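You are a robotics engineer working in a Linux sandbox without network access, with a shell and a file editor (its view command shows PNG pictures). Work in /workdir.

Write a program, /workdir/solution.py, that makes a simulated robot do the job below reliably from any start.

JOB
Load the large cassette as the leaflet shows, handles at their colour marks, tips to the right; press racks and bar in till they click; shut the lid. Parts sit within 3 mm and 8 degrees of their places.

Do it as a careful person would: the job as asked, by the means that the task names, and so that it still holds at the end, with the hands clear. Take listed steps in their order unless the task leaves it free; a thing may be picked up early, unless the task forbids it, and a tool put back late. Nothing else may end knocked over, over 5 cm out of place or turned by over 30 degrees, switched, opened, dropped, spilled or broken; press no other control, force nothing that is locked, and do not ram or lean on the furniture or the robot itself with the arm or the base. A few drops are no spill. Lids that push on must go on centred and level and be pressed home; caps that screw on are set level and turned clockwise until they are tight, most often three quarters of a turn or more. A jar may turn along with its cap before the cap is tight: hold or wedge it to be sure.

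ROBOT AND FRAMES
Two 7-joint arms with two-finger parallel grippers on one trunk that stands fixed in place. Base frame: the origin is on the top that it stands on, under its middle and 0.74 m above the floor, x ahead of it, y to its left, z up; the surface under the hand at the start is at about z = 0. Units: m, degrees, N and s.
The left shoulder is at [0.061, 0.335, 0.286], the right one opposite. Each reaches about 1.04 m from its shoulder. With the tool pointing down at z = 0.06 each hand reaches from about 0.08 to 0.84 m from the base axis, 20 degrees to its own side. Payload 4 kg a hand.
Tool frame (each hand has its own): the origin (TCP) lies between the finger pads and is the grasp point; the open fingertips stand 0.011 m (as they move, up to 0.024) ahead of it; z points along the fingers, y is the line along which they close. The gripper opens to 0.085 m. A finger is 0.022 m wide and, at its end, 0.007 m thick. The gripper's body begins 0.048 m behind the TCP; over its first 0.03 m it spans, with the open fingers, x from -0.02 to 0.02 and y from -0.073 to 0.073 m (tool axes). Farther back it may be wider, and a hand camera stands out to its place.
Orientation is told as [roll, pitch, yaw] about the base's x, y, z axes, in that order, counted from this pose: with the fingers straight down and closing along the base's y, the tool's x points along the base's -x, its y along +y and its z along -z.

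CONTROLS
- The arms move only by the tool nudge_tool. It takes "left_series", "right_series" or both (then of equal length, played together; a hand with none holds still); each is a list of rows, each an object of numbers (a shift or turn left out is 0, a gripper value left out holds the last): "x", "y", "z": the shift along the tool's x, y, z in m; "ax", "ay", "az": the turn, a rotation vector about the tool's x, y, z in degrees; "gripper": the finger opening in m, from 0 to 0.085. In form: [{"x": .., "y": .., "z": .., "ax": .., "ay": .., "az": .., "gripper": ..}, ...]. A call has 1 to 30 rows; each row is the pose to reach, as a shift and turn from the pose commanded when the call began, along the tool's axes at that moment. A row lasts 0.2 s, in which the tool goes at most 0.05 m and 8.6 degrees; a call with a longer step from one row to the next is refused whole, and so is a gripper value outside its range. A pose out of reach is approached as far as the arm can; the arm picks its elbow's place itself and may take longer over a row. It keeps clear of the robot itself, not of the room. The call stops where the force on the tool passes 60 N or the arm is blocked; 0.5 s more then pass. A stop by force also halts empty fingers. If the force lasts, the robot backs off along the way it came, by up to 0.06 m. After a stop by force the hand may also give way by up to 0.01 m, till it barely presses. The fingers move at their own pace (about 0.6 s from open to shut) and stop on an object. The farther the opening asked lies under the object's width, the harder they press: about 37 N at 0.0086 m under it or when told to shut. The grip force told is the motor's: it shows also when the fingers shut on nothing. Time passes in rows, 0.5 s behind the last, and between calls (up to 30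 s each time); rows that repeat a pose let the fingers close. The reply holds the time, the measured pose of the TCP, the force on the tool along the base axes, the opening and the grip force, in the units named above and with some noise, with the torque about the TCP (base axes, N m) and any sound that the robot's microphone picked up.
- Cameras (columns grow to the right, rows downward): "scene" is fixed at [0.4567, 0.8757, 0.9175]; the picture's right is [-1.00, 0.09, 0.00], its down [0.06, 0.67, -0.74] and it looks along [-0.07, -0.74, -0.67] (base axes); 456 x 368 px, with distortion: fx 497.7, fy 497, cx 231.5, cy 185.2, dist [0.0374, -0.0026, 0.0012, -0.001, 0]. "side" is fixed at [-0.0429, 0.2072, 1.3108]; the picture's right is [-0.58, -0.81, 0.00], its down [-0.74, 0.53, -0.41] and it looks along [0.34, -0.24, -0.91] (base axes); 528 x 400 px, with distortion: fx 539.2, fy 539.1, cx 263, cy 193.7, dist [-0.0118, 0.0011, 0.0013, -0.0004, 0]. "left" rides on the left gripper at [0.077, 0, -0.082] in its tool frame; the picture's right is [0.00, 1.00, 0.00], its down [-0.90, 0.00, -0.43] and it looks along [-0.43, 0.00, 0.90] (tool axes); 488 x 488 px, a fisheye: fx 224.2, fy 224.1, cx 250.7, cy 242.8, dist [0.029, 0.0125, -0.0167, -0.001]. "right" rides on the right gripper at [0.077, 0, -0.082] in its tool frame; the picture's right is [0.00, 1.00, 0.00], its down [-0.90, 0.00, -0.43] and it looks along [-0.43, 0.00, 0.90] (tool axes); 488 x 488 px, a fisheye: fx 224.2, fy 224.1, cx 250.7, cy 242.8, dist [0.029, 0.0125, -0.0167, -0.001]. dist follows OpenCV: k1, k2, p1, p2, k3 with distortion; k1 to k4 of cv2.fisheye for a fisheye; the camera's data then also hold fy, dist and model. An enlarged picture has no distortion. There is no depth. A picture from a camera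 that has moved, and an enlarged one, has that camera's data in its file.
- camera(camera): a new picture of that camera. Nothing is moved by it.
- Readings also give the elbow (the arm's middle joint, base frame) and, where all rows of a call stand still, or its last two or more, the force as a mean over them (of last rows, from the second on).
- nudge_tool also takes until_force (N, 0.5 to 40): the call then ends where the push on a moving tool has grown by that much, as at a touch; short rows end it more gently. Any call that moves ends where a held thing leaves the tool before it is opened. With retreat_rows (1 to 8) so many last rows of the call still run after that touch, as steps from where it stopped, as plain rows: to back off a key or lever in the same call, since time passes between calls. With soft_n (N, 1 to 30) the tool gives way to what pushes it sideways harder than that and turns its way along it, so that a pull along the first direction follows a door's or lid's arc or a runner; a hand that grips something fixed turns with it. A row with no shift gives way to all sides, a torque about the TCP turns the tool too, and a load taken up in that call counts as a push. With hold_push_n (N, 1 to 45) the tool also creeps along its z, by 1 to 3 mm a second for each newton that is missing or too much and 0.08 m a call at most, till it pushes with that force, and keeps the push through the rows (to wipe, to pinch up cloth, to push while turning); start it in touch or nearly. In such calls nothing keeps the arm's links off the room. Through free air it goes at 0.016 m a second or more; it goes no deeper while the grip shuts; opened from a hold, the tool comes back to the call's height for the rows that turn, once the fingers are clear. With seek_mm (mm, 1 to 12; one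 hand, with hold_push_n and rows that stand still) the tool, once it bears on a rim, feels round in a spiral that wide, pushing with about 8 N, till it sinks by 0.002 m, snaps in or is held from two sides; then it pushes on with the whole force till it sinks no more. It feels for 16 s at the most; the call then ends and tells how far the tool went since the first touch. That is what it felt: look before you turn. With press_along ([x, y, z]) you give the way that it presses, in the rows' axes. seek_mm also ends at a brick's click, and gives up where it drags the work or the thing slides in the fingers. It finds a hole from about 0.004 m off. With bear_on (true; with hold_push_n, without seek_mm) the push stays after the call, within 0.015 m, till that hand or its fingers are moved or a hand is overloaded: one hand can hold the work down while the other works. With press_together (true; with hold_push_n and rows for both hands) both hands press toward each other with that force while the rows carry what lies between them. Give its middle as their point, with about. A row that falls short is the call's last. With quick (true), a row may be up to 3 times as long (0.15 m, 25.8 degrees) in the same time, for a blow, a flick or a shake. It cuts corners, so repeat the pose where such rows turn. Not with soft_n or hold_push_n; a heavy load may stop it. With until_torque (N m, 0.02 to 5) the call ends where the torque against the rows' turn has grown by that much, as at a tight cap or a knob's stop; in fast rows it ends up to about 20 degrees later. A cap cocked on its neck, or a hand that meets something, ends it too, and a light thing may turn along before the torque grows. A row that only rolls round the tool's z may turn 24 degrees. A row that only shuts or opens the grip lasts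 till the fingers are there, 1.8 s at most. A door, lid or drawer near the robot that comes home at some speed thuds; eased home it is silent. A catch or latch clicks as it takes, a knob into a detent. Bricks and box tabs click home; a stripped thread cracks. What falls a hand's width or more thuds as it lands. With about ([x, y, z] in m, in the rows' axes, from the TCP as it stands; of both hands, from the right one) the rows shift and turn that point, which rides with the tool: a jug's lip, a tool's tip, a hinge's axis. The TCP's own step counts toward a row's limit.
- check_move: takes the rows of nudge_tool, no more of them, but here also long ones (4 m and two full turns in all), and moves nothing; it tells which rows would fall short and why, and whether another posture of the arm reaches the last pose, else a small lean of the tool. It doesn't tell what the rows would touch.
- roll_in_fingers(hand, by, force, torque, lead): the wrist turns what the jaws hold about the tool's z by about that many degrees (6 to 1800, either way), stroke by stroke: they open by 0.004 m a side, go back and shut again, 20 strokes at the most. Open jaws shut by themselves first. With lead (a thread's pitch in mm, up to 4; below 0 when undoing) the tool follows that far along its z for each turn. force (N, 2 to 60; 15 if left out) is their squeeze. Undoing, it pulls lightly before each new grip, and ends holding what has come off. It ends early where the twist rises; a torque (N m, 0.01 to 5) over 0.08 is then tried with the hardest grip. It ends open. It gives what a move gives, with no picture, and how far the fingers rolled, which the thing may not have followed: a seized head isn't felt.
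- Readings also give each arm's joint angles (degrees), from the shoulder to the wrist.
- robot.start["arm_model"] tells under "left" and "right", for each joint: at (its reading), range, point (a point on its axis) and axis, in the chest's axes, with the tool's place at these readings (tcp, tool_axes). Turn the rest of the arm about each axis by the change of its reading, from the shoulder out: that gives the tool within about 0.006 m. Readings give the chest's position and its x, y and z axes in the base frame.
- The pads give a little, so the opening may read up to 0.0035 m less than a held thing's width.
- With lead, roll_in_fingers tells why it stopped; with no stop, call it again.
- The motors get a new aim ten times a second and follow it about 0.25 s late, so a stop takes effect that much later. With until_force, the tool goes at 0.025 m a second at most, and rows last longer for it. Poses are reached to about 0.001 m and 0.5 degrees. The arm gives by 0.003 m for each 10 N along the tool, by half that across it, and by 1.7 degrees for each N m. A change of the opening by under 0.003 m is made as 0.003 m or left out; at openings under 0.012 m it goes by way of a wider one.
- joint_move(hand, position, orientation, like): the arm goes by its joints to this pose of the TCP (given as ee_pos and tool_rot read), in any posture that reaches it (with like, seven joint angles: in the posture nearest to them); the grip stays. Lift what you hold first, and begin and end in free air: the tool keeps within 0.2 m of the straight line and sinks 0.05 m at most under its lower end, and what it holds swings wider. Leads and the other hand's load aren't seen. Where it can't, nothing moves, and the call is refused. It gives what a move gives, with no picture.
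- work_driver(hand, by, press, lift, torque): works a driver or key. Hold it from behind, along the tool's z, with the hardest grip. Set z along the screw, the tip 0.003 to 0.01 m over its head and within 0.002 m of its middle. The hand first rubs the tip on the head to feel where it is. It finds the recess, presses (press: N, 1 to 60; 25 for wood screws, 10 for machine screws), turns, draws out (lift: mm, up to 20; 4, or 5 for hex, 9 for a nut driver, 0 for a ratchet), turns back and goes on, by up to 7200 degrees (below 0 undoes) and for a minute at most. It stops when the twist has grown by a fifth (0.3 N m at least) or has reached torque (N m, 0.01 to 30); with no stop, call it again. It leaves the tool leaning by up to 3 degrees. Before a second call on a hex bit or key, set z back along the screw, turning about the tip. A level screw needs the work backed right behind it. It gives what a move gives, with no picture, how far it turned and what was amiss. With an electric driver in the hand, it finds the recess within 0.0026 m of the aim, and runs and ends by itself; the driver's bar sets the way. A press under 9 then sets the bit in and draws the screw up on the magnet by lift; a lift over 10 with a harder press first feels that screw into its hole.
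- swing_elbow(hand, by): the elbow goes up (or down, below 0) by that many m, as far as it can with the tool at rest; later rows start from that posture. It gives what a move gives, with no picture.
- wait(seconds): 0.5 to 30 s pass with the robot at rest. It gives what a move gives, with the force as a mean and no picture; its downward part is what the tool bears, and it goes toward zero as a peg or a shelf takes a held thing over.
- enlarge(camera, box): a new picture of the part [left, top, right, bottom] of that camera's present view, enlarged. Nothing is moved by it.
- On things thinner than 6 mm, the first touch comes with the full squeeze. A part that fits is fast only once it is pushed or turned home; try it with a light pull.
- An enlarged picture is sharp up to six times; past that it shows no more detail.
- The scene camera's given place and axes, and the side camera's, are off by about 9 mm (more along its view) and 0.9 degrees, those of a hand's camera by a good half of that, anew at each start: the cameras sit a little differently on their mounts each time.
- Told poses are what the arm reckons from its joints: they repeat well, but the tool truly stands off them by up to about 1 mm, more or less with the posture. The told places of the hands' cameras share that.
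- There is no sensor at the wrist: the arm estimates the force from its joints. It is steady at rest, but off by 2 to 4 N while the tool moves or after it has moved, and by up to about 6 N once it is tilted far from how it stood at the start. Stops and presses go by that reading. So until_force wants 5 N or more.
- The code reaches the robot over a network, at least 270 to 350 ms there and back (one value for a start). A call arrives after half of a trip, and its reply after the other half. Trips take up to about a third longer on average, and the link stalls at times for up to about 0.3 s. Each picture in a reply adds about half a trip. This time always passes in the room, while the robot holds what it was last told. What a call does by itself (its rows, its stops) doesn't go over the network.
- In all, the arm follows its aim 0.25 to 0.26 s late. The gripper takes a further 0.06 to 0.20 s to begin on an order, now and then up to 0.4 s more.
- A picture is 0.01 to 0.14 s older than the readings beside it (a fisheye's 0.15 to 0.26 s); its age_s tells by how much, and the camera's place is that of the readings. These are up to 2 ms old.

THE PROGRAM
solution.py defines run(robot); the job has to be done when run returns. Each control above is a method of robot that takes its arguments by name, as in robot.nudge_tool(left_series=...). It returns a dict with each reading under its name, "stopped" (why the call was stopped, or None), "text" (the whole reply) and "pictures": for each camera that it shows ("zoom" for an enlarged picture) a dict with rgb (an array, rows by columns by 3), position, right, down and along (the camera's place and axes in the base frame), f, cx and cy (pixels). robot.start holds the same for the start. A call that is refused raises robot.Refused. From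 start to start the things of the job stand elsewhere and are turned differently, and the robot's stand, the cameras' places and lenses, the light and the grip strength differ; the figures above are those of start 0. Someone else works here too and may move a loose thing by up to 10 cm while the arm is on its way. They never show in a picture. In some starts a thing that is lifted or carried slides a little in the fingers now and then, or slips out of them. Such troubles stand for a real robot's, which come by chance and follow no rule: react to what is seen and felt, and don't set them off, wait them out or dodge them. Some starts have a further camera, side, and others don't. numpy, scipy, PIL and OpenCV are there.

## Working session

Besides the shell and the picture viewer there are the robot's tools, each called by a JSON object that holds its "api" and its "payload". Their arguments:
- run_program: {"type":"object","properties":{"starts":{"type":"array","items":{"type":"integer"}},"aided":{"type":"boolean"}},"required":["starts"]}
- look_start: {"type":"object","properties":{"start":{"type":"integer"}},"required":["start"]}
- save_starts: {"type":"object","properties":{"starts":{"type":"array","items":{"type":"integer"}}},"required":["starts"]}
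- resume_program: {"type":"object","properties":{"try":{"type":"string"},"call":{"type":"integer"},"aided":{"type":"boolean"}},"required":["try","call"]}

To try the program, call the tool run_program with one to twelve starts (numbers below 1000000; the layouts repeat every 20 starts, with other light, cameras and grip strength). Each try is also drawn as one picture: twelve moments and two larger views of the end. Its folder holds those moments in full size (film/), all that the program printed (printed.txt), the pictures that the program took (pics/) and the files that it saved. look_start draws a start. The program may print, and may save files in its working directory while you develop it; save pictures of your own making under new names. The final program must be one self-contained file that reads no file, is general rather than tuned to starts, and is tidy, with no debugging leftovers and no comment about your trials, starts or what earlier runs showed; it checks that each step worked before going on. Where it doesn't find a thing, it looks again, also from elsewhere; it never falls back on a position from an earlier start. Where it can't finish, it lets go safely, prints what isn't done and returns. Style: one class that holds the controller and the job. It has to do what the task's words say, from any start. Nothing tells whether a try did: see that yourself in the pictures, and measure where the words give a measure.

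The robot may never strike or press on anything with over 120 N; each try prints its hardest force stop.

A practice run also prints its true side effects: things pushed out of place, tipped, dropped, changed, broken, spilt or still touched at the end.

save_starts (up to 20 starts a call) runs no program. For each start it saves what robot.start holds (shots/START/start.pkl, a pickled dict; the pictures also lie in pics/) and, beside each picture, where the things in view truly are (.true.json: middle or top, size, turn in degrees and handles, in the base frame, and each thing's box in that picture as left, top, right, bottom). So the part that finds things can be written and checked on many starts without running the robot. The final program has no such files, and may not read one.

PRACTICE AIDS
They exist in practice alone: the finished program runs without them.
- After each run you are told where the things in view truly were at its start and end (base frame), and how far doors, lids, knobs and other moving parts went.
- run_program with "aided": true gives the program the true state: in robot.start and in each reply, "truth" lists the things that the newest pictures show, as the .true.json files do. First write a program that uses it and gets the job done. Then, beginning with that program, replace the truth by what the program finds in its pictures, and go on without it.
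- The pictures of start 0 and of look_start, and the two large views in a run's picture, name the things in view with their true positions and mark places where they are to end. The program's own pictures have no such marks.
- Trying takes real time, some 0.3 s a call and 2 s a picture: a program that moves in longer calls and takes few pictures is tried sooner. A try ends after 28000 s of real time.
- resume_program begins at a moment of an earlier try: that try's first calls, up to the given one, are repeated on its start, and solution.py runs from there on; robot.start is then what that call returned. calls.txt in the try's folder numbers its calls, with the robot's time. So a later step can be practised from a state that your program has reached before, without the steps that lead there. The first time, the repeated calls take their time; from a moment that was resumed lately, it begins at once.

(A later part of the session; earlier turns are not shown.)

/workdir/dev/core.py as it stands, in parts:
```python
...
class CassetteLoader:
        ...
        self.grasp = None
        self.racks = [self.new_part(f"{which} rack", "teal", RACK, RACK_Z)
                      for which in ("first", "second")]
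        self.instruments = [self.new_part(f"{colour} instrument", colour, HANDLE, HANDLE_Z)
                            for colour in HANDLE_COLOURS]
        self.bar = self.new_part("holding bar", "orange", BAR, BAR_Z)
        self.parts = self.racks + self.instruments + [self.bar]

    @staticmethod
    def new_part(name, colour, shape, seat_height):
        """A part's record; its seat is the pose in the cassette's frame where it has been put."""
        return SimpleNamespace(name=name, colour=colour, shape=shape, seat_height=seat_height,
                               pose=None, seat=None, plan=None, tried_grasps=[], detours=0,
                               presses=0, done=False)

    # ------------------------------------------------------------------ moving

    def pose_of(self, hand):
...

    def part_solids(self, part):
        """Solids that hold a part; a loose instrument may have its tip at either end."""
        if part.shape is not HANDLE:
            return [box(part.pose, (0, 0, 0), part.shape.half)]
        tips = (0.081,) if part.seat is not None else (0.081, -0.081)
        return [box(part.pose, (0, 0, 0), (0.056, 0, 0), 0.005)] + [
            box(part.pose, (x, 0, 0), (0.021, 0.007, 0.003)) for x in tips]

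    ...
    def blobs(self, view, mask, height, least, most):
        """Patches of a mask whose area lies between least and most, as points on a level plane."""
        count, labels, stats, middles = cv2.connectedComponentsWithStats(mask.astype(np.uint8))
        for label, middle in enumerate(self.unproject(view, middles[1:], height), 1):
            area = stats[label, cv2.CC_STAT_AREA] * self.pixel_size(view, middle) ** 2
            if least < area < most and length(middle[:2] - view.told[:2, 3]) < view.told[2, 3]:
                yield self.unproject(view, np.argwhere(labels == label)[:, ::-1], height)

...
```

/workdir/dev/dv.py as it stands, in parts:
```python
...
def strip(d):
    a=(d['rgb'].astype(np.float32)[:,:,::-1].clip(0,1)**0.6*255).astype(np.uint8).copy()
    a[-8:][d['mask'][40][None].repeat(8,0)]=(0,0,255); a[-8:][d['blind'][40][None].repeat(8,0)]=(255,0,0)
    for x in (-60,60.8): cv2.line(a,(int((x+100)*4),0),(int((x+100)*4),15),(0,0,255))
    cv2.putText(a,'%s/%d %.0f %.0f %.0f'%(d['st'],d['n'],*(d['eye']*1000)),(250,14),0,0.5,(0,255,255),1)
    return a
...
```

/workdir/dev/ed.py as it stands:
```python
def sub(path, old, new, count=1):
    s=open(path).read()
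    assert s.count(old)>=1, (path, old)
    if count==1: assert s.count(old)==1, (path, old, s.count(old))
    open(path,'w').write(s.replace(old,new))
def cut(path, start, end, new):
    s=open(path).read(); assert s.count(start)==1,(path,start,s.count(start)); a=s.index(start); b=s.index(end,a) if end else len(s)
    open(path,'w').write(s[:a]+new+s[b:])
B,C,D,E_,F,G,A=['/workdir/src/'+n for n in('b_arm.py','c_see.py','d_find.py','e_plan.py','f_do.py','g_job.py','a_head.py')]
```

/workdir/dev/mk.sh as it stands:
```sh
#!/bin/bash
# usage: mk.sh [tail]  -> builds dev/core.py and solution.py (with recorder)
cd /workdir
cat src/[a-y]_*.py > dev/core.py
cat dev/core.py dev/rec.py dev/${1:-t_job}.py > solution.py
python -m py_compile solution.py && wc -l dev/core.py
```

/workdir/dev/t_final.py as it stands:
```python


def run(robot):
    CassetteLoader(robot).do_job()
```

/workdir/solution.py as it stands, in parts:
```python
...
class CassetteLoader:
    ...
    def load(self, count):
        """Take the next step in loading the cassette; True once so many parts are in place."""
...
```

View /workdir/runs/025_start120/film.png

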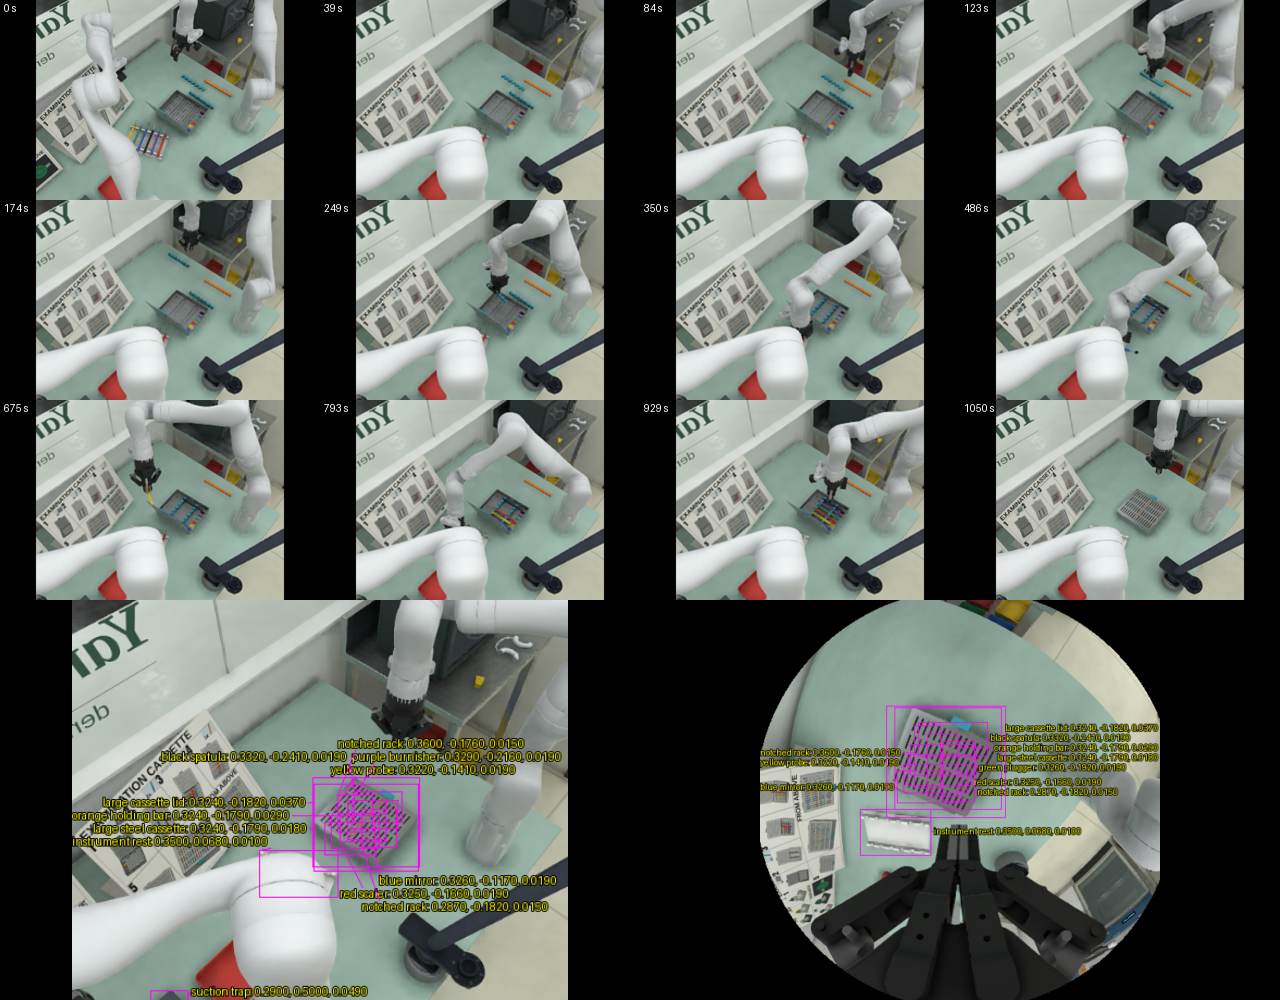

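```bash
cd /workdir; cat dev/core.py dev/t_final.py > solution.py; python - <<'EOF'
import ast,re,collections
src=open('solution.py').read(); t=ast.parse(src)
words=collections.Counter(re.findall(r'[A-Za-z_]\w*',src))
for n in ast.walk(t):
    if isinstance(n,ast.FunctionDef):
        if words[n.name]<2: print('unused def',n.name)
        names=[x for x in ast.walk(n) if isinstance(x,ast.Name)]
        loads={x.id for x in names if isinstance(x.ctx,ast.Load)}
        for x in {x.id for x in names if isinstance(x.ctx,ast.Store)}-loads-{'_'}: print('unused local',n.name,x)
        for a in n.args.args:
            if a.arg not in loads and a.arg!='self': print('unused arg',n.name,a.arg)
        if n.args.args and n.args.args[0].arg=='self' and 'self' not in loads: print('no self',n.name)
for n in t.body:
    if isinstance(n,ast.Assign):
        for x in ast.walk(n.targets[0]):
            if isinstance(x,ast.Name) and words[x.id]<2: print('unused const',x.id)
attrs=collections.Counter((x.attr,type(x.ctx).__name__) for x in ast.walk(t) if isinstance(x,ast.Attribute))
print([a for a,c in attrs if c=='Store' and (a,'Load') not in attrs])
print([i for i,l in enumerate(src.split('\n')) if len(l)>100 or l!=l.rstrip()], re.findall(r'open\(|truth|pickle',src), len(src.split('\n')))
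EOF
grep -n "#" solution.py | grep -v -- "-----" | cut -c1-140; grep -n -B2 -A2 -- "# ------" solution.py | grep -c "^[0-9]*-$"
```

```text
unused def run
unused def __init__
no self part_solids
unused local blobs count
[]
[] [] 1683
22:# The robot.
31:# The room.
38:# Hue and least saturation of each colour, once the table is balanced to TABLE_RGB.
44:# The cassette.
57:# Handling.
58:APPROACH = 0.06     # How far off the hand waits before it goes in.
59:BERTH = 0.02        # How far it keeps from things on its way.
60:DETOUR = 7.0        # The cost of setting a part aside to take it anew.
61:FULL_PRESS = 47.0   # The force at which a press gives up, in newtons.
62:ATTEMPTS = 30       # The most steps to be spent on one part.
199:# Points on the edges of the cassette's colour marks and floor slots, with their outward normals.
207:# The same for the far side and the tip of a finger's pad, counted from the middle of the tip.
332:            # Lifting the whole arm at the shoulder asks nothing of the elbow and the wrist.
342:        # The left arm's joints count like those of its mirror image.
557:                # Only near its ends may the way come as close to known things as these do.
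637:        # A picture is older than the place told with it, so the hand must have come to rest.
767:            # Slots and most shadows are as dark as the handle, but narrower.
783:                slant[(places > 0) & (places < eye[0])] *= -1  # The steel collar hides that end.
808:            # Its outline tells nothing of its roll, and less of its place along x than its ends do.
862:                    # One view tells its distance poorly, and it is safer to take it too high.
920:        # In the tray, nothing but its seat can hold a part at about that height.
1241:        # The camera should see a good length of the part, from the fingers to its end.
1300:            # On the bare table the fingers cannot lean to the side.
1350:                # It lies on its other side, which can be felt better than seen.
1381:            return view  # It does not stand out from the hand and its shadow.
1425:            # Its mark, which has the same colour, must not show right behind the handle.
1440:            # It only just fits between two stops: one end goes in first and finds its stop.
1619:        # With the camera calibrated, the survey's views tell the parts' places better.
1633:            # The end rows come first, since there the hand must lean over the next row.
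20
```

```bash
cd /workdir/dev; cat > e.py <<'EOF'
from ed import *
sub(B, '    def part_solids(self, part):', '    @staticmethod\n    def part_solids(part):')
sub(C, 'count, labels, stats, middles', '_, labels, stats, middles')
EOF
python e.py && ./mk.sh && cp -r ../src src_026 && cd .. && cat dev/core.py dev/t_final.py > solution.py && python -m py_compile solution.py && tail -12 solution.py
cat > dev/chk.py <<'EOF'
"""chk.py < text : final offsets from 'truly, at the end' lines"""
import re,sys,numpy as np
ROW=dict(black=-62.5,purple=-37.5,green=-12.5,red=12.5,yellow=37.5,blue=62.5)
def check(line):
    T=[(n.strip(),np.array(eval(p))*1000,float(a)) for n,p,a in re.findall(r'([a-z ]+) middle (\[.*?\]), turned (?:to )?(-?[\d.]+)',line)]
    c=[t for t in T if t[0]=='large steel cassette'][0]; a=np.radians(c[2]); R=np.array([[np.cos(a),np.sin(a),0],[-np.sin(a),np.cos(a),0],[0,0,1]])
    out=[]
    for n,p,y in T:
        q=R@(p-c[1]*(1,1,0)); k=n.split()[0]; w=(y-c[2]+180)%360-180
        if k in ROW and 'tray' not in n and 'lid' not in n: e=q-({'blue':6.5,'black':5.5}.get(k,2),ROW[k],19)
        elif n=='notched rack': e=q-(37*np.sign(q[0]),0,15); w=(w+90)%180-90
        elif k=='orange': e=q-(0,0,29); w=(w+90)%180-90
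        elif n=='large cassette lid': out.append('lid %.0f'%y); continue
        else: continue
        out.append('%s %.1f/%.0f'%(k[:3],np.linalg.norm(e),w))
    return out
for l in sys.stdin:
    if l.startswith('start'): print(l.split(':')[0],end=' ')
    if 'at the end (base' in l: print(*check(l),sep=', ')
EOF
ls runs/025_start120
```

```text
1679 dev/core.py
                and all(self.persist(self.load, count + 1) for count in range(len(self.parts)))
                and self.persist(self.shut_lid))
        self.withdraw()
        if done:
            print("The cassette is loaded and shut.")
        else:
            undone = [f"the {part.name} is not in place" for part in self.parts if not part.done]
            print("Not done:", "; ".join(undone + ["the lid is not latched"]) + ".")


def run(robot):
    CassetteLoader(robot).do_job()
calls.txt
film
film.png
log.pkl
pics
printed.txt
solution.py
trace.txt
```

{"api": "run_program", "payload": {"starts": [201,202,205,207,209,213,214,215,216,217]}}

```text
start 201: the program ran to its end; ended at 792 s after 470 calls; force stops 0; side effects: none; picture: runs/026_start201/film.png
truly, at the start (base frame, m): large steel cassette middle [0.42, -0.158, 0.018], turned -90.0 degrees; blue mirror middle [0.254, 0.104, 0.019], turned -110.0 degrees; yellow probe middle [0.315, 0.086, 0.019], turned -110.0 degrees; red scaler middle [0.165, 0.141, 0.019], turned -110.0 degrees; green plugger middle [0.285, 0.097, 0.019], turned -110.0 degrees; purple burnisher middle [0.195, 0.13, 0.019], turned -110.0 degrees; black spatula middle [0.224, 0.116, 0.019], turned -110.0 degrees; notched rack middle [0.147, -0.297, 0.006], turned -179.0 degrees; notched rack middle [0.181, -0.106, 0.006], turned 154.0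 degrees; orange holding bar middle [0.371, -0.361, 0.005], turned -147.0 degrees; large cassette lid middle [0.547, -0.158, 0.125], turned to 112.0 degrees (shut 0.0, open 112.0); leaflet middle [0.554, 0.175, 0.133], turned -87.0 degrees; instrument rest middle [0.244, 0.127, 0.01], turned -110.0 degrees; red waste tray middle [0.28, 0.36, 0.014], turned -90.0 degrees
truly, at the end (base frame, m): large steel cassette middle [0.419, -0.158, 0.018], turned -91.0 degrees; blue mirror middle [0.482, -0.165, 0.019], turned -91.0 degrees; yellow probe middle [0.457, -0.16, 0.019], turned -91.0 degrees; red scaler middle [0.432, -0.161, 0.019], turned -91.0 degrees; green plugger middle [0.407, -0.159, 0.019], turned -91.0 degrees; purple burnisher middle [0.382, -0.16, 0.019], turned -91.0 degrees; black spatula middle [0.357, -0.162, 0.019], turned -91.0 degrees; notched rack middle [0.419, -0.195, 0.015], turned -91.0 degrees; notched rack middle [0.42, -0.121, 0.015], turned 89.0 degrees; orange holding bar middle [0.419, -0.158, 0.029], turned 89.0 degrees; green trap lid middle [0.29, 0.55, 0.107], turned -90.0 degrees; large cassette lid middle [0.417, -0.158, 0.037], turned to -0.0 degrees (shut 0.0, open 112.0); suction trap middle [0.29, 0.55, 0.049], turned -90.0 degrees; clogged strainer middle [0.26, 0.715, 0.04], turned -90.0 degrees
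truly, parts that move: large cassette lid turns from 0 (shut) to 112 (open) degrees: 112 at the start, -0 to 112 on the way, -0 at the end; ultraviolet cabinet door turns from 0 (shut) to 110 (open) degrees: 0 at the start, 0 to 0 on the way, 0 at the end; ultraviolet cabinet power switch turns from 0 (shut) to 50 (open) degrees: -0 at the start, -0 to -0 on the way, -0 at the end
Setback: the second rack has slipped out
The cassette is loaded and shut.

start 202: the program ran to its end; ended at 1025 s after 594 calls; force stops 0; side effects: none; picture: runs/026_start202/film.png
truly, at the start (base frame, m): large steel cassette middle [0.229, -0.065, 0.018], turned 0.0 degrees; blue mirror middle [0.265, 0.19, 0.019], turned -105.0 degrees; yellow probe middle [0.328, 0.178, 0.019], turned -105.0 degrees; red scaler middle [0.174, 0.218, 0.019], turned -105.0 degrees; green plugger middle [0.297, 0.186, 0.019], turned -105.0 degrees; purple burnisher middle [0.205, 0.21, 0.019], turned -105.0 degrees; black spatula middle [0.235, 0.199, 0.019], turned -105.0 degrees; notched rack middle [0.352, -0.215, 0.009], turned -104.0 degrees; notched rack middle [0.302, -0.364, 0.006], turned -89.0 degrees; orange holding bar middle [0.262, -0.299, 0.005], turned -70.0 degrees; leaflet middle [0.52, 0.223, 0.133], turned -99.0 degrees; large cassette lid middle [0.229, 0.063, 0.125], turned to 112.0 degrees (shut 0.0, open 112.0); instrument rest middle [0.254, 0.212, 0.01], turned -105.0 degrees; red waste tray middle [0.23, 0.41, 0.014], turned -90.0 degrees; green trap lid middle [0.24, 0.6, 0.107], turned -90.0 degrees
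truly, at the end (base frame, m): large steel cassette middle [0.23, -0.068, 0.018], turned 1.0 degrees; blue mirror middle [0.235, -0.005, 0.019], turned 1.0 degrees; yellow probe middle [0.231, -0.03, 0.019], turned 1.0 degrees; red scaler middle [0.231, -0.055, 0.019], turned 1.0 degrees; green plugger middle [0.231, -0.08, 0.019], turned 1.0 degrees; purple burnisher middle [0.234, -0.104, 0.019], turned 1.0 degrees; black spatula middle [0.237, -0.13, 0.019], turned 1.0 degrees; notched rack middle [0.193, -0.068, 0.015], turned 1.0 degrees; notched rack middle [0.267, -0.067, 0.015], turned -179.0 degrees; orange holding bar middle [0.23, -0.068, 0.029], turned 1.0 degrees; green trap lid middle [0.24, 0.6, 0.107], turned -90.0 degrees; large cassette lid middle [0.23, -0.07, 0.037], turned to -0.0 degrees (shut 0.0, open 112.0); suction trap middle [0.24, 0.6, 0.049], turned -90.0 degrees; mouth prop middle [0.3, -0.6, 0.129], turned 110.0 degrees; clogged strainer middle [0.21, 0.765, 0.04], turned -90.0 degrees; red waste tray middle [0.23, 0.41, 0.014], turned -90.0 degrees
truly, parts that move: large cassette lid turns from 0 (shut) to 112 (open) degrees: 112 at the start, -0 to 112 on the way, -0 at the end; ultraviolet cabinet door turns from 0 (shut) to 110 (open) degrees: 0 at the start, 0 to 0 on the way, 0 at the end; ultraviolet cabinet power switch turns from 0 (shut) to 50 (open) degrees: -0 at the start, -0 to -0 on the way, -0 at the end
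Setback: stopped in row 7 (right hand): the held thing left the tool; the commanded pose is now the measured one
Setback: stopped in row 5 (right hand): the held thing left the tool; the commanded pose is now the measured one
Setback: stopped in row 9 (right hand): the held thing left the tool; the commanded pose is now the measured one
Setback: stopped in row 7 (right hand): the held thing left the tool; the commanded pose is now the measured one
The cassette is loaded and shut.

start 205: the program ran to its end; ended at 772 s after 443 calls; force stops 0; side effects: none; picture: runs/026_start205/film.png
truly, at the start (base frame, m): large steel cassette middle [0.342, -0.088, 0.018], turned -88.0 degrees; blue mirror middle [0.424, 0.125, 0.019], turned -87.0 degrees; yellow probe middle [0.487, 0.133, 0.019], turned -87.0 degrees; red scaler middle [0.328, 0.124, 0.019], turned -87.0 degrees; green plugger middle [0.455, 0.132, 0.019], turned -87.0 degrees; purple burnisher middle [0.36, 0.126, 0.019], turned -87.0 degrees; black spatula middle [0.392, 0.124, 0.019], turned -87.0 degrees; notched rack middle [0.389, -0.26, 0.006], turned 95.0 degrees; notched rack middle [0.473, -0.347, 0.006], turned -91.0 degrees; orange holding bar middle [0.211, -0.323, 0.005], turned -100.0 degrees; large cassette lid middle [0.47, -0.084, 0.125], turned to 112.0 degrees (shut 0.0, open 112.0); leaflet middle [0.647, 0.176, 0.133], turned -88.0 degrees; instrument rest middle [0.406, 0.143, 0.01], turned -87.0 degrees; red waste tray middle [0.28, 0.36, 0.014], turned -90.0 degrees; green trap lid middle [0.29, 0.55, 0.107], turned -90.0 degrees
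truly, at the end (base frame, m): large steel cassette middle [0.34, -0.087, 0.018], turned -88.0 degrees; blue mirror middle [0.403, -0.092, 0.019], turned -88.0 degrees; yellow probe middle [0.377, -0.087, 0.019], turned -89.0 degrees; red scaler middle [0.352, -0.088, 0.019], turned -89.0 degrees; green plugger middle [0.328, -0.089, 0.019], turned -88.0 degrees; purple burnisher middle [0.303, -0.091, 0.019], turned -88.0 degrees; black spatula middle [0.277, -0.094, 0.019], turned -88.0 degrees; notched rack middle [0.338, -0.05, 0.015], turned 92.0 degrees; notched rack middle [0.341, -0.124, 0.015], turned -88.0 degrees; orange holding bar middle [0.34, -0.087, 0.029], turned 92.0 degrees; green trap lid middle [0.29, 0.55, 0.107], turned -90.0 degrees; large cassette lid middle [0.337, -0.087, 0.037], turned to -0.0 degrees (shut 0.0, open 112.0); suction trap middle [0.29, 0.55, 0.049], turned -90.0 degrees; clogged strainer middle [0.26, 0.715, 0.04], turned -90.0 degrees
truly, parts that move: large cassette lid turns from 0 (shut) to 112 (open) degrees: 112 at the start, -0 to 112 on the way, -0 at the end; ultraviolet cabinet door turns from 0 (shut) to 110 (open) degrees: 0 at the start, 0 to 0 on the way, 0 at the end; ultraviolet cabinet power switch turns from 0 (shut) to 50 (open) degrees: -0 at the start, -0 to -0 on the way, -0 at the end
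The cassette is loaded and shut.

start 207: the program ran to its end; ended at 697 s after 378 calls; force stops 0; side effects: none; picture: runs/026_start207/film.png
truly, at the start (base frame, m): large steel cassette middle [0.272, -0.133, 0.018], turned -4.0 degrees; blue mirror middle [0.243, 0.134, 0.019], turned -125.0 degrees; yellow probe middle [0.298, 0.101, 0.019], turned -125.0 degrees; red scaler middle [0.167, 0.193, 0.019], turned -125.0 degrees; green plugger middle [0.272, 0.12, 0.019], turned -125.0 degrees; purple burnisher middle [0.193, 0.175, 0.019], turned -125.0 degrees; black spatula middle [0.217, 0.153, 0.019], turned -125.0 degrees; notched rack middle [0.214, -0.259, 0.009], turned -96.0 degrees; notched rack middle [0.391, -0.289, 0.009], turned -96.0 degrees; orange holding bar middle [0.439, -0.353, 0.005], turned 102.0 degrees; leaflet middle [0.604, 0.201, 0.133], turned -85.0 degrees; large cassette lid middle [0.281, -0.006, 0.125], turned to 112.0 degrees (shut 0.0, open 112.0); instrument rest middle [0.24, 0.159, 0.01], turned -125.0 degrees; red waste tray middle [0.28, 0.36, 0.014], turned -90.0 degrees; green trap lid middle [0.29, 0.55, 0.107], turned -90.0 degrees
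truly, at the end (base frame, m): large steel cassette middle [0.272, -0.133, 0.018], turned -3.0 degrees; blue mirror middle [0.282, -0.071, 0.019], turned -3.0 degrees; yellow probe middle [0.276, -0.096, 0.019], turned -3.0 degrees; red scaler middle [0.275, -0.121, 0.019], turned -3.0 degrees; green plugger middle [0.273, -0.146, 0.019], turned -2.0 degrees; purple burnisher middle [0.273, -0.17, 0.019], turned -3.0 degrees; black spatula middle [0.275, -0.196, 0.019], turned -3.0 degrees; notched rack middle [0.309, -0.135, 0.015], turned 177.0 degrees; notched rack middle [0.235, -0.131, 0.015], turned -3.0 degrees; orange holding bar middle [0.272, -0.133, 0.029], turned 177.0 degrees; large cassette lid middle [0.272, -0.136, 0.037], turned to -0.0 degrees (shut 0.0, open 112.0); green trap lid middle [0.29, 0.55, 0.107], turned -90.0 degrees; suction trap middle [0.29, 0.55, 0.049], turned -90.0 degrees; clogged strainer middle [0.26, 0.715, 0.04], turned -90.0 degrees
truly, parts that move: large cassette lid turns from 0 (shut) to 112 (open) degrees: 112 at the start, -0 to 112 on the way, -0 at the end; ultraviolet cabinet door turns from 0 (shut) to 110 (open) degrees: 0 at the start, 0 to 0 on the way, 0 at the end; ultraviolet cabinet power switch turns from 0 (shut) to 50 (open) degrees: -0 at the start, -0 to -0 on the way, -0 at the end
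The cassette is loaded and shut.

start 209: the program ran to its end; ended at 826 s after 493 calls; force stops 0; side effects: none; picture: runs/026_start209/film.png
truly, at the start (base frame, m): large steel cassette middle [0.438, -0.324, 0.018], turned -166.0 degrees; blue mirror middle [0.347, -0.047, 0.019], turned -106.0 degrees; yellow probe middle [0.41, -0.061, 0.019], turned -106.0 degrees; red scaler middle [0.256, -0.016, 0.019], turned -106.0 degrees; green plugger middle [0.379, -0.052, 0.019], turned -106.0 degrees; purple burnisher middle [0.287, -0.025, 0.019], turned -106.0 degrees; black spatula middle [0.317, -0.038, 0.019], turned -106.0 degrees; notched rack middle [0.184, -0.384, 0.006], turned -151.0 degrees; notched rack middle [0.155, -0.563, 0.006], turned -165.0 degrees; orange holding bar middle [0.386, -0.561, 0.005], turned 118.0 degrees; large cassette lid middle [0.469, -0.447, 0.125], turned to 112.0 degrees (shut 0.0, open 112.0); instrument rest middle [0.336, -0.025, 0.01], turned -106.0 degrees; leaflet middle [0.598, 0.031, 0.133], turned -92.0 degrees; red waste tray middle [0.28, 0.16, 0.014], turned -90.0 degrees; mouth prop middle [0.35, -0.85, 0.129], turned 110.0 degrees; ultraviolet cabinet door middle [0.433, -0.924, 0.237], turned to 0.0 degrees (shut 0.0, open 110.0)
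truly, at the end (base frame, m): large steel cassette middle [0.436, -0.319, 0.018], turned -166.0 degrees; blue mirror middle [0.445, -0.381, 0.019], turned -166.0 degrees; yellow probe middle [0.443, -0.356, 0.019], turned -166.0 degrees; red scaler middle [0.436, -0.332, 0.019], turned -166.0 degrees; green plugger middle [0.432, -0.307, 0.019], turned -166.0 degrees; purple burnisher middle [0.424, -0.283, 0.019], turned -166.0 degrees; black spatula middle [0.415, -0.259, 0.019], turned -166.0 degrees; notched rack middle [0.4, -0.328, 0.015], turned -165.0 degrees; notched rack middle [0.472, -0.309, 0.015], turned 14.0 degrees; orange holding bar middle [0.436, -0.319, 0.029], turned 14.0 degrees; large cassette lid middle [0.435, -0.316, 0.037], turned to -0.0 degrees (shut 0.0, open 112.0); green trap lid middle [0.29, 0.35, 0.107], turned -90.0 degrees; clogged strainer middle [0.26, 0.515, 0.04], turned -90.0 degrees; instrument rest middle [0.338, -0.026, 0.01], turned -106.0 degrees; suction trap middle [0.29, 0.35, 0.049], turned -90.0 degrees; leaflet middle [0.598, 0.031, 0.133], turned -92.0 degrees
truly, parts that move: large cassette lid turns from 0 (shut) to 112 (open) degrees: 112 at the start, -0 to 112 on the way, -0 at the end; ultraviolet cabinet door turns from 0 (shut) to 110 (open) degrees: 0 at the start, 0 to 0 on the way, 0 at the end
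Setback: the fingers missed the first rack
The cassette is loaded and shut.

start 213: the program ran to its end; ended at 775 s after 443 calls; force stops 0; side effects: none; picture: runs/026_start213/film.png
truly, at the start (base frame, m): large steel cassette middle [0.361, -0.111, 0.018], turned 13.0 degrees; blue mirror middle [0.368, 0.153, 0.019], turned -64.0 degrees; yellow probe middle [0.424, 0.186, 0.019], turned -64.0 degrees; red scaler middle [0.28, 0.115, 0.019], turned -64.0 degrees; green plugger middle [0.395, 0.172, 0.019], turned -64.0 degrees; purple burnisher middle [0.309, 0.129, 0.019], turned -64.0 degrees; black spatula middle [0.339, 0.14, 0.019], turned -64.0 degrees; notched rack middle [0.364, -0.259, 0.009], turned -84.0 degrees; notched rack middle [0.307, -0.297, 0.009], turned -91.0 degrees; orange holding bar middle [0.222, -0.38, 0.005], turned -64.0 degrees; large cassette lid middle [0.332, 0.013, 0.125], turned to 112.0 degrees (shut 0.0, open 112.0); leaflet middle [0.611, 0.208, 0.133], turned -95.0 degrees; instrument rest middle [0.345, 0.162, 0.01], turned -64.0 degrees; red waste tray middle [0.28, 0.36, 0.014], turned -90.0 degrees
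truly, at the end (base frame, m): large steel cassette middle [0.363, -0.111, 0.018], turned 14.0 degrees; blue mirror middle [0.355, -0.048, 0.019], turned 14.0 degrees; yellow probe middle [0.357, -0.073, 0.019], turned 14.0 degrees; red scaler middle [0.363, -0.098, 0.019], turned 14.0 degrees; green plugger middle [0.369, -0.122, 0.019], turned 14.0 degrees; purple burnisher middle [0.374, -0.147, 0.019], turned 14.0 degrees; black spatula middle [0.383, -0.17, 0.019], turned 14.0 degrees; notched rack middle [0.399, -0.102, 0.015], turned -166.0 degrees; notched rack middle [0.327, -0.119, 0.015], turned -166.0 degrees; orange holding bar middle [0.363, -0.111, 0.029], turned 14.0 degrees; large cassette lid middle [0.364, -0.113, 0.037], turned to -0.0 degrees (shut 0.0, open 112.0); green trap lid middle [0.29, 0.55, 0.107], turned -90.0 degrees; suction trap middle [0.29, 0.55, 0.049], turned -90.0 degrees; clogged strainer middle [0.26, 0.715, 0.04], turned -90.0 degrees; instrument rest middle [0.347, 0.163, 0.01], turned -64.0 degrees
truly, parts that move: large cassette lid turns from 0 (shut) to 112 (open) degrees: 112 at the start, -0 to 112 on the way, -0 at the end; ultraviolet cabinet door turns from 0 (shut) to 110 (open) degrees: 0 at the start, 0 to 0 on the way, 0 at the end; ultraviolet cabinet power switch turns from 0 (shut) to 50 (open) degrees: -0 at the start, -0 to -0 on the way, -0 at the end
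Setback: the black instrument does not go in
Setback: the fingers missed the holding bar
The cassette is loaded and shut.

start 214: the program ran to its end; ended at 875 s after 507 calls; force stops 0; side effects: none; picture: runs/026_start214/film.png
truly, at the start (base frame, m): large steel cassette middle [0.203, -0.046, 0.018], turned -90.0 degrees; blue mirror middle [0.288, 0.188, 0.019], turned -73.0 degrees; yellow probe middle [0.348, 0.21, 0.019], turned -73.0 degrees; red scaler middle [0.195, 0.164, 0.019], turned -73.0 degrees; green plugger middle [0.318, 0.201, 0.019], turned -73.0 degrees; purple burnisher middle [0.226, 0.174, 0.019], turned -73.0 degrees; black spatula middle [0.257, 0.179, 0.019], turned -73.0 degrees; notched rack middle [0.273, -0.226, 0.006], turned 118.0 degrees; notched rack middle [0.221, -0.333, 0.006], turned 96.0 degrees; orange holding bar middle [0.446, -0.258, 0.005], turned 172.0 degrees; large cassette lid middle [0.331, -0.047, 0.125], turned to 112.0 degrees (shut 0.0, open 112.0); leaflet middle [0.554, 0.197, 0.133], turned -78.0 degrees; instrument rest middle [0.267, 0.201, 0.01], turned -73.0 degrees; red waste tray middle [0.23, 0.41, 0.014], turned -90.0 degrees
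truly, at the end (base frame, m): large steel cassette middle [0.2, -0.046, 0.018], turned -90.0 degrees; blue mirror middle [0.262, -0.053, 0.019], turned -90.0 degrees; yellow probe middle [0.237, -0.048, 0.019], turned -90.0 degrees; red scaler middle [0.212, -0.048, 0.019], turned -90.0 degrees; green plugger middle [0.187, -0.048, 0.019], turned -90.0 degrees; purple burnisher middle [0.162, -0.047, 0.019], turned -91.0 degrees; black spatula middle [0.137, -0.051, 0.019], turned -90.0 degrees; notched rack middle [0.199, -0.083, 0.015], turned 90.0 degrees; notched rack middle [0.2, -0.009, 0.015], turned 90.0 degrees; orange holding bar middle [0.2, -0.046, 0.029], turned -90.0 degrees; green trap lid middle [0.24, 0.6, 0.107], turned -90.0 degrees; large cassette lid middle [0.197, -0.046, 0.037], turned to -0.0 degrees (shut 0.0, open 112.0); suction trap middle [0.24, 0.6, 0.049], turned -90.0 degrees; clogged strainer middle [0.21, 0.765, 0.04], turned -90.0 degrees; red waste tray middle [0.23, 0.41, 0.014], turned -90.0 degrees
truly, parts that move: large cassette lid turns from 0 (shut) to 112 (open) degrees: 112 at the start, -0 to 112 on the way, -0 at the end; ultraviolet cabinet door turns from 0 (shut) to 110 (open) degrees: 0 at the start, 0 to 0 on the way, 0 at the end; ultraviolet cabinet power switch turns from 0 (shut) to 50 (open) degrees: -0 at the start, -0 to -0 on the way, -0 at the end
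The cassette is loaded and shut.

start 215: the program ran to its end; ended at 850 s after 513 calls; force stops 0; side effects: none; picture: runs/026_start215/film.png
truly, at the start (base frame, m): large steel cassette middle [0.342, -0.117, 0.018], turned -77.0 degrees; blue mirror middle [0.313, 0.138, 0.019], turned -73.0 degrees; yellow probe middle [0.373, 0.161, 0.019], turned -73.0 degrees; red scaler middle [0.22, 0.115, 0.019], turned -73.0 degrees; green plugger middle [0.342, 0.152, 0.019], turned -73.0 degrees; purple burnisher middle [0.25, 0.124, 0.019], turned -73.0 degrees; black spatula middle [0.282, 0.13, 0.019], turned -73.0 degrees; notched rack middle [0.423, -0.378, 0.006], turned 94.0 degrees; notched rack middle [0.111, -0.13, 0.006], turned 20.0 degrees; orange holding bar middle [0.256, -0.309, 0.005], turned 82.0 degrees; large cassette lid middle [0.466, -0.088, 0.125], turned to 112.0 degrees (shut 0.0, open 112.0); leaflet middle [0.593, 0.179, 0.133], turned -87.0 degrees; instrument rest middle [0.292, 0.151, 0.01], turned -73.0 degrees; red waste tray middle [0.28, 0.36, 0.014], turned -90.0 degrees; green trap lid middle [0.29, 0.55, 0.107], turned -90.0 degrees; suction trap middle [0.29, 0.55, 0.049], turned -90.0 degrees
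truly, at the end (base frame, m): large steel cassette middle [0.339, -0.117, 0.018], turned -77.0 degrees; blue mirror middle [0.401, -0.11, 0.019], turned -77.0 degrees; yellow probe middle [0.376, -0.11, 0.019], turned -77.0 degrees; red scaler middle [0.351, -0.115, 0.019], turned -77.0 degrees; green plugger middle [0.327, -0.122, 0.019], turned -77.0 degrees; purple burnisher middle [0.303, -0.127, 0.019], turned -77.0 degrees; black spatula middle [0.279, -0.135, 0.019], turned -77.0 degrees; notched rack middle [0.347, -0.153, 0.015], turned 103.0 degrees; notched rack middle [0.33, -0.081, 0.015], turned -77.0 degrees; orange holding bar middle [0.339, -0.117, 0.029], turned 103.0 degrees; green trap lid middle [0.29, 0.55, 0.107], turned -90.0 degrees; large cassette lid middle [0.336, -0.118, 0.037], turned to -0.0 degrees (shut 0.0, open 112.0); suction trap middle [0.29, 0.55, 0.049], turned -90.0 degrees; clogged strainer middle [0.26, 0.715, 0.04], turned -90.0 degrees
truly, parts that move: large cassette lid turns from 0 (shut) to 112 (open) degrees: 112 at the start, 0 to 112 on the way, -0 at the end; ultraviolet cabinet door turns from 0 (shut) to 110 (open) degrees: 0 at the start, 0 to 0 on the way, 0 at the end; ultraviolet cabinet power switch turns from 0 (shut) to 50 (open) degrees: -0 at the start, -0 to -0 on the way, -0 at the end
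Setback: the holding bar does not go in
The cassette is loaded and shut.

start 216: the program ran to its end; ended at 742 s after 413 calls; force stops 0; side effects: none; picture: runs/026_start216/film.png
truly, at the start (base frame, m): large steel cassette middle [0.354, -0.093, 0.018], turned -91.0 degrees; blue mirror middle [0.299, 0.155, 0.019], turned -86.0 degrees; yellow probe middle [0.362, 0.164, 0.019], turned -86.0 degrees; red scaler middle [0.203, 0.152, 0.019], turned -86.0 degrees; green plugger middle [0.331, 0.161, 0.019], turned -86.0 degrees; purple burnisher middle [0.235, 0.155, 0.019], turned -86.0 degrees; black spatula middle [0.267, 0.153, 0.019], turned -86.0 degrees; notched rack middle [0.299, -0.223, 0.006], turned -92.0 degrees; notched rack middle [0.3, -0.329, 0.009], turned -71.0 degrees; orange holding bar middle [0.143, -0.15, 0.005], turned -149.0 degrees; large cassette lid middle [0.482, -0.096, 0.125], turned to 112.0 degrees (shut 0.0, open 112.0); leaflet middle [0.67, 0.163, 0.133], turned -90.0 degrees; instrument rest middle [0.281, 0.172, 0.01], turned -86.0 degrees; red waste tray middle [0.28, 0.36, 0.014], turned -90.0 degrees; green trap lid middle [0.29, 0.55, 0.107], turned -90.0 degrees; suction trap middle [0.29, 0.55, 0.049], turned -90.0 degrees
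truly, at the end (base frame, m): large steel cassette middle [0.355, -0.093, 0.018], turned -90.0 degrees; blue mirror middle [0.418, -0.1, 0.019], turned -90.0 degrees; yellow probe middle [0.392, -0.095, 0.019], turned -91.0 degrees; red scaler middle [0.368, -0.095, 0.019], turned -90.0 degrees; green plugger middle [0.343, -0.095, 0.019], turned -90.0 degrees; purple burnisher middle [0.317, -0.096, 0.019], turned -90.0 degrees; black spatula middle [0.292, -0.098, 0.019], turned -90.0 degrees; notched rack middle [0.355, -0.056, 0.015], turned -90.0 degrees; notched rack middle [0.355, -0.13, 0.015], turned 89.0 degrees; orange holding bar middle [0.355, -0.093, 0.029], turned 89.0 degrees; green trap lid middle [0.29, 0.55, 0.107], turned -90.0 degrees; large cassette lid middle [0.352, -0.093, 0.037], turned to -0.0 degrees (shut 0.0, open 112.0); suction trap middle [0.29, 0.55, 0.049], turned -90.0 degrees; clogged strainer middle [0.26, 0.715, 0.04], turned -90.0 degrees; instrument rest middle [0.282, 0.172, 0.01], turned -86.0 degrees
truly, parts that move: large cassette lid turns from 0 (shut) to 112 (open) degrees: 112 at the start, -0 to 112 on the way, -0 at the end; ultraviolet cabinet door turns from 0 (shut) to 110 (open) degrees: 0 at the start, 0 to 0 on the way, 0 at the end; ultraviolet cabinet power switch turns from 0 (shut) to 50 (open) degrees: -0 at the start, -0 to -0 on the way, -0 at the end
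Setback: the fingers missed the second rack
The cassette is loaded and shut.

start 217: the program ran to its end; ended at 984 s after 550 calls; force stops 0; side effects: none; picture: runs/026_start217/film.png
truly, at the start (base frame, m): large steel cassette middle [0.471, -0.19, 0.018], turned 142.0 degrees; blue mirror middle [0.312, 0.138, 0.019], turned -73.0 degrees; yellow probe middle [0.372, 0.161, 0.019], turned -73.0 degrees; red scaler middle [0.219, 0.115, 0.019], turned -73.0 degrees; green plugger middle [0.341, 0.152, 0.019], turned -73.0 degrees; purple burnisher middle [0.249, 0.124, 0.019], turned -73.0 degrees; black spatula middle [0.281, 0.13, 0.019], turned -73.0 degrees; notched rack middle [0.279, -0.431, 0.006], turned 99.0 degrees; notched rack middle [0.201, -0.243, 0.006], turned 3.0 degrees; orange holding bar middle [0.433, -0.359, 0.005], turned 93.0 degrees; large cassette lid middle [0.392, -0.29, 0.125], turned to 112.0 degrees (shut 0.0, open 112.0); leaflet middle [0.597, 0.205, 0.133], turned -96.0 degrees; instrument rest middle [0.291, 0.151, 0.01], turned -73.0 degrees; red waste tray middle [0.28, 0.36, 0.014], turned -90.0 degrees
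truly, at the end (base frame, m): large steel cassette middle [0.471, -0.188, 0.018], turned 143.0 degrees; blue mirror middle [0.429, -0.235, 0.019], turned 143.0 degrees; yellow probe middle [0.447, -0.217, 0.019], turned 143.0 degrees; red scaler middle [0.462, -0.197, 0.019], turned 143.0 degrees; green plugger middle [0.477, -0.177, 0.019], turned 143.0 degrees; purple burnisher middle [0.492, -0.156, 0.019], turned 143.0 degrees; black spatula middle [0.505, -0.135, 0.019], turned 143.0 degrees; notched rack middle [0.501, -0.211, 0.015], turned -38.0 degrees; notched rack middle [0.442, -0.166, 0.015], turned -37.0 degrees; orange holding bar middle [0.471, -0.188, 0.029], turned 143.0 degrees; large cassette lid middle [0.473, -0.186, 0.037], turned to -0.0 degrees (shut 0.0, open 112.0); green trap lid middle [0.29, 0.55, 0.107], turned -90.0 degrees; suction trap middle [0.29, 0.55, 0.049], turned -90.0 degrees; clogged strainer middle [0.26, 0.715, 0.04], turned -90.0 degrees; leaflet middle [0.597, 0.205, 0.133], turned -96.0 degrees
truly, parts that move: large cassette lid turns from 0 (shut) to 112 (open) degrees: 112 at the start, -0 to 112 on the way, -0 at the end; ultraviolet cabinet door turns from 0 (shut) to 110 (open) degrees: 0 at the start, 0 to 0 on the way, 0 at the end; ultraviolet cabinet power switch turns from 0 (shut) to 50 (open) degrees: -0 at the start, -0 to -0 on the way, -0 at the end
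Setback: the second rack is no longer where it was
The cassette is loaded and shut.
```

```bash
cd /workdir/dev; cat > chk2.py <<'EOF'
import numpy as np
# cassette x y yaw | blue yellow red green purple black rack rack bar  (x y z yaw, mm)
D={201:((419,-158,-91),[(482,-165,19,-91),(457,-160,19,-91),(432,-161,19,-91),(407,-159,19,-91),(382,-160,19,-91),(357,-162,19,-91),(419,-195,15,-91),(420,-121,15,89),(419,-158,29,89)]),
202:((230,-68,1),[(235,-5,19,1),(231,-30,19,1),(231,-55,19,1),(231,-80,19,1),(234,-104,19,1),(237,-130,19,1),(193,-68,15,1),(267,-67,15,-179),(230,-68,29,1)]),
205:((340,-87,-88),[(403,-92,19,-88),(377,-87,19,-89),(352,-88,19,-89),(328,-89,19,-88),(303,-91,19,-88),(277,-94,19,-88),(338,-50,15,92),(341,-124,15,-88),(340,-87,29,92)]),
207:((272,-133,-3),[(282,-71,19,-3),(276,-96,19,-3),(275,-121,19,-3),(273,-146,19,-2),(273,-170,19,-3),(275,-196,19,-3),(309,-135,15,177),(235,-131,15,-3),(272,-133,29,177)]),
209:((436,-319,-166),[(445,-381,19,-166),(443,-356,19,-166),(436,-332,19,-166),(432,-307,19,-166),(424,-283,19,-166),(415,-259,19,-166),(400,-328,15,-165),(472,-309,15,14),(436,-319,29,14)]),
213:((363,-111,14),[(355,-48,19,14),(357,-73,19,14),(363,-98,19,14),(369,-122,19,14),(374,-147,19,14),(383,-170,19,14),(399,-102,15,-166),(327,-119,15,-166),(363,-111,29,14)]),
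214:((200,-46,-90),[(262,-53,19,-90),(237,-48,19,-90),(212,-48,19,-90),(187,-48,19,-90),(162,-47,19,-91),(137,-51,19,-90),(199,-83,15,90),(200,-9,15,90),(200,-46,29,-90)]),
215:((339,-117,-77),[(401,-110,19,-77),(376,-110,19,-77),(351,-115,19,-77),(327,-122,19,-77),(303,-127,19,-77),(279,-135,19,-77),(347,-153,15,103),(330,-81,15,-77),(339,-117,29,103)]),
216:((355,-93,-90),[(418,-100,19,-90),(392,-95,19,-91),(368,-95,19,-90),(343,-95,19,-90),(317,-96,19,-90),(292,-98,19,-90),(355,-56,15,-90),(355,-130,15,89),(355,-93,29,89)]),
217:((471,-188,143),[(429,-235,19,143),(447,-217,19,143),(462,-197,19,143),(477,-177,19,143),(492,-156,19,143),(505,-135,19,143),(501,-211,15,-38),(442,-166,15,-37),(471,-188,29,143)])}
N=[(6.5,62.5,19),(2,37.5,19),(2,12.5,19),(2,-12.5,19),(2,-37.5,19),(5.5,-62.5,19),None,None,(0,0,29)]
for s,(c,P) in D.items():
    a=np.radians(c[2]); R=np.array([[np.cos(a),np.sin(a),0],[-np.sin(a),np.cos(a),0],[0,0,1]]); E=[];W=[]
    for i,(p,n) in enumerate(zip(P,N)):
        q=R@(np.array(p[:3])-(c[0],c[1],0)); E.append(np.linalg.norm(q-(n or (37*np.sign(q[0]),0,15))))
        w=p[3]-c[2]; W.append(abs((w+180)%360-180 if i<6 else (w+90)%180-90))
    print(s,np.round(E,1),'max',round(max(E),1),'deg',max(W))
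EOF
python chk2.py; ls ../runs/026_start213 ../runs/026_start213/film; ls ../runs/026_start213/pics | wc -l
```

```text
201 [0.9 0.8 0.9 0.9 0.8 0.7 0.6 0.4 0. ] max 0.9 deg 0
202 [0.6 0.6 0.9 1.3 2.  0.6 0.6 0.4 0. ] max 2.0 deg 0
205 [0.8 0.9 0.8 0.6 0.8 1.  0.7 0.3 0. ] max 1.0 deg 1
207 [0.2 0.3 0.5 0.5 1.1 0.8 0.1 0.1 0. ] max 1.1 deg 1
209 [0.3 0.2 1.2 1.  1.  0.9 0.1 1.1 0. ] max 1.2 deg 1
213 [1.1 1.6 1.2 1.2 0.1 0.6 0.1 1.  0. ] max 1.6 deg 0
214 [0.7 0.5 0.5 0.5 1.1 0.7 1.  0.  0. ] max 1.1 deg 1
215 [0.8 0.5 1.3 0.4 0.4 1.5 0.3 0.7 0. ] max 1.5 deg 0
216 [0.7 0.5 0.5 0.5 1.1 0.7 0.  0.  0. ] max 1.1 deg 1
217 [1.3 0.3 0.3 0.2 0.8 0.8 0.9 0.6 0. ] max 1.3 deg 1
../runs/026_start213:
calls.txt
film
film.png
pics
printed.txt
solution.py

../runs/026_start213/film:
00_0s.png
01_30s.png
02_76s.png
03_102s.png
04_132s.png
05_188s.png
06_234s.png
07_325s.png
08_404s.png
09_502s.png
10_697s.png
11_775s.png
192
```

View /workdir/runs/026_start213/film.png

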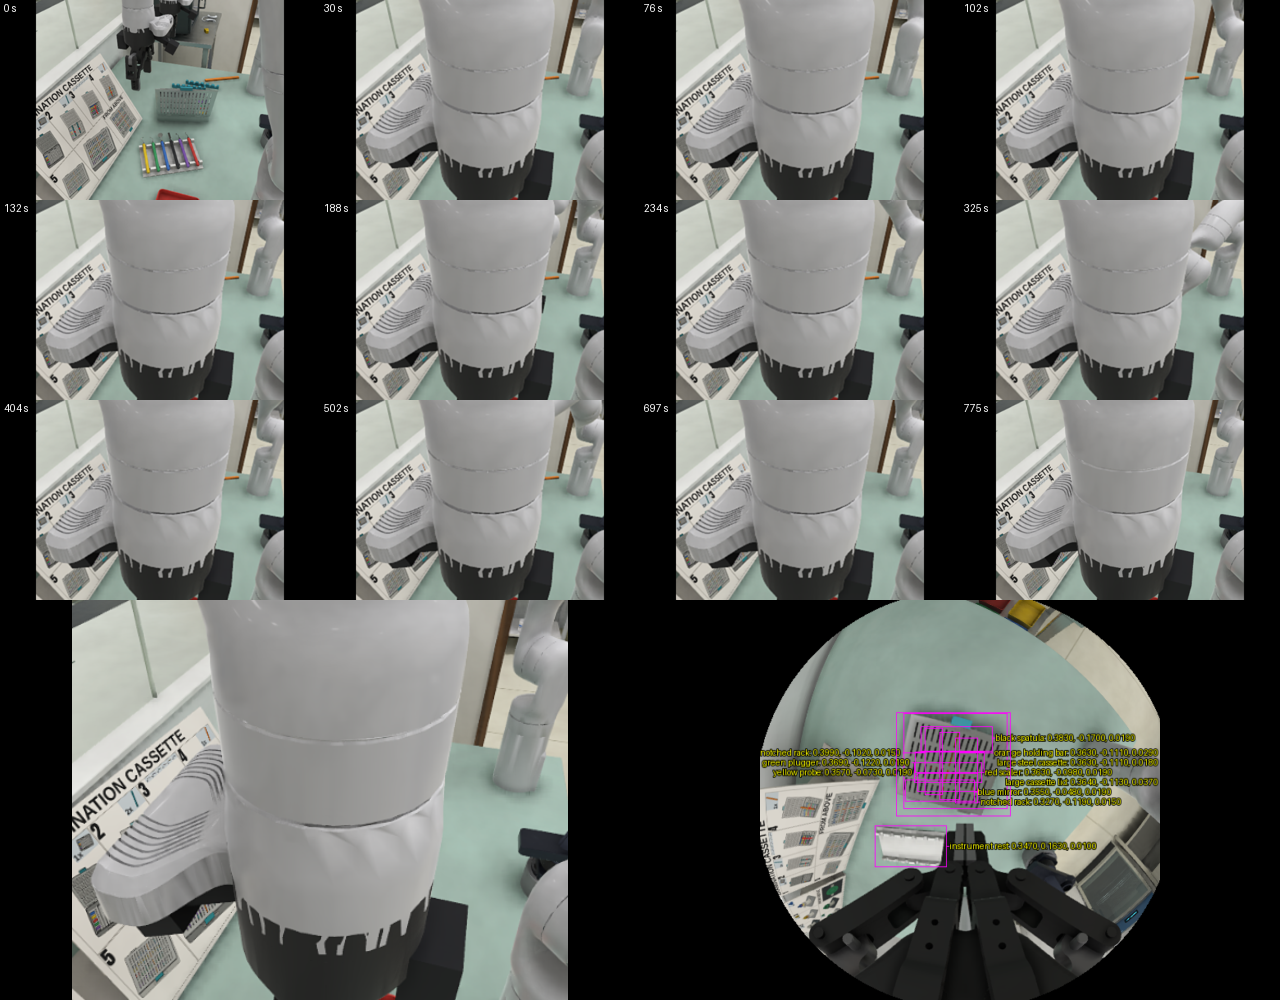

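```bash
cd /workdir; cp solution.py dev/final_026.py; python - <<'EOF'
import glob,pickle,numpy as np
rows=[]
for f in glob.glob('shots/*/start.pkl'):
    s=pickle.load(open(f,'rb')); n=int(f.split('/')[1])
    rows.append((n,[np.round(s['pictures'][c]['position'],2).tolist() for c in('scene','side') if c in s['pictures']]))
for r in sorted(rows)[:20]: print(*r)
EOF
dev/mk.sh
```

```text
0 [[0.46, 0.88, 0.92], [-0.04, 0.21, 1.31]]
1 [[-0.18, -0.69, 1.12], [0.48, 0.76, 0.42]]
2 [[0.33, 1.01, 0.91], [-0.38, 1.39, 0.81]]
3 [[-0.01, 0.25, 0.7], [0.25, 0.84, 0.35]]
4 [[-0.5, 0.48, 1.28], [0.05, -0.71, 1.0]]
5 [[-0.05, 0.37, 0.88], [-0.0, -0.81, 0.39]]
6 [[-0.4, 0.62, 0.98], [0.17, 0.77, 0.38]]
7 [[-0.05, 0.49, 0.89], [-0.26, -0.71, 1.12]]
8 [[0.42, 0.74, 0.72], [-0.38, 1.01, 1.37]]
9 [[-0.07, -0.77, 0.8], [0.36, 0.64, 0.45]]
10 [[-0.04, 0.47, 0.9], [0.12, 0.88, 0.45]]
11 [[-0.12, 0.37, 0.79], [-1.5, 0.96, 0.6]]
12 [[0.15, 0.68, 0.66], [0.68, 1.44, 0.71]]
13 [[0.21, 1.04, 0.85], [-0.54, 1.34, 0.59]]
14 [[-0.16, -0.65, 1.18], [0.27, 0.88, 0.52]]
15 [[-0.12, 0.34, 0.88], [0.14, 0.83, 0.35]]
16 [[-0.06, 0.4, 0.89], [0.23, 0.84, 0.4]]
17 [[0.34, -0.85, 0.61], [-0.45, -0.91, 0.68]]
18 [[-0.02, 0.48, 0.78], [0.1, 1.07, 0.62]]
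19 [[-0.7, 0.74, 1.06], [0.05, -1.07, 0.53]]
1679 dev/core.py
```

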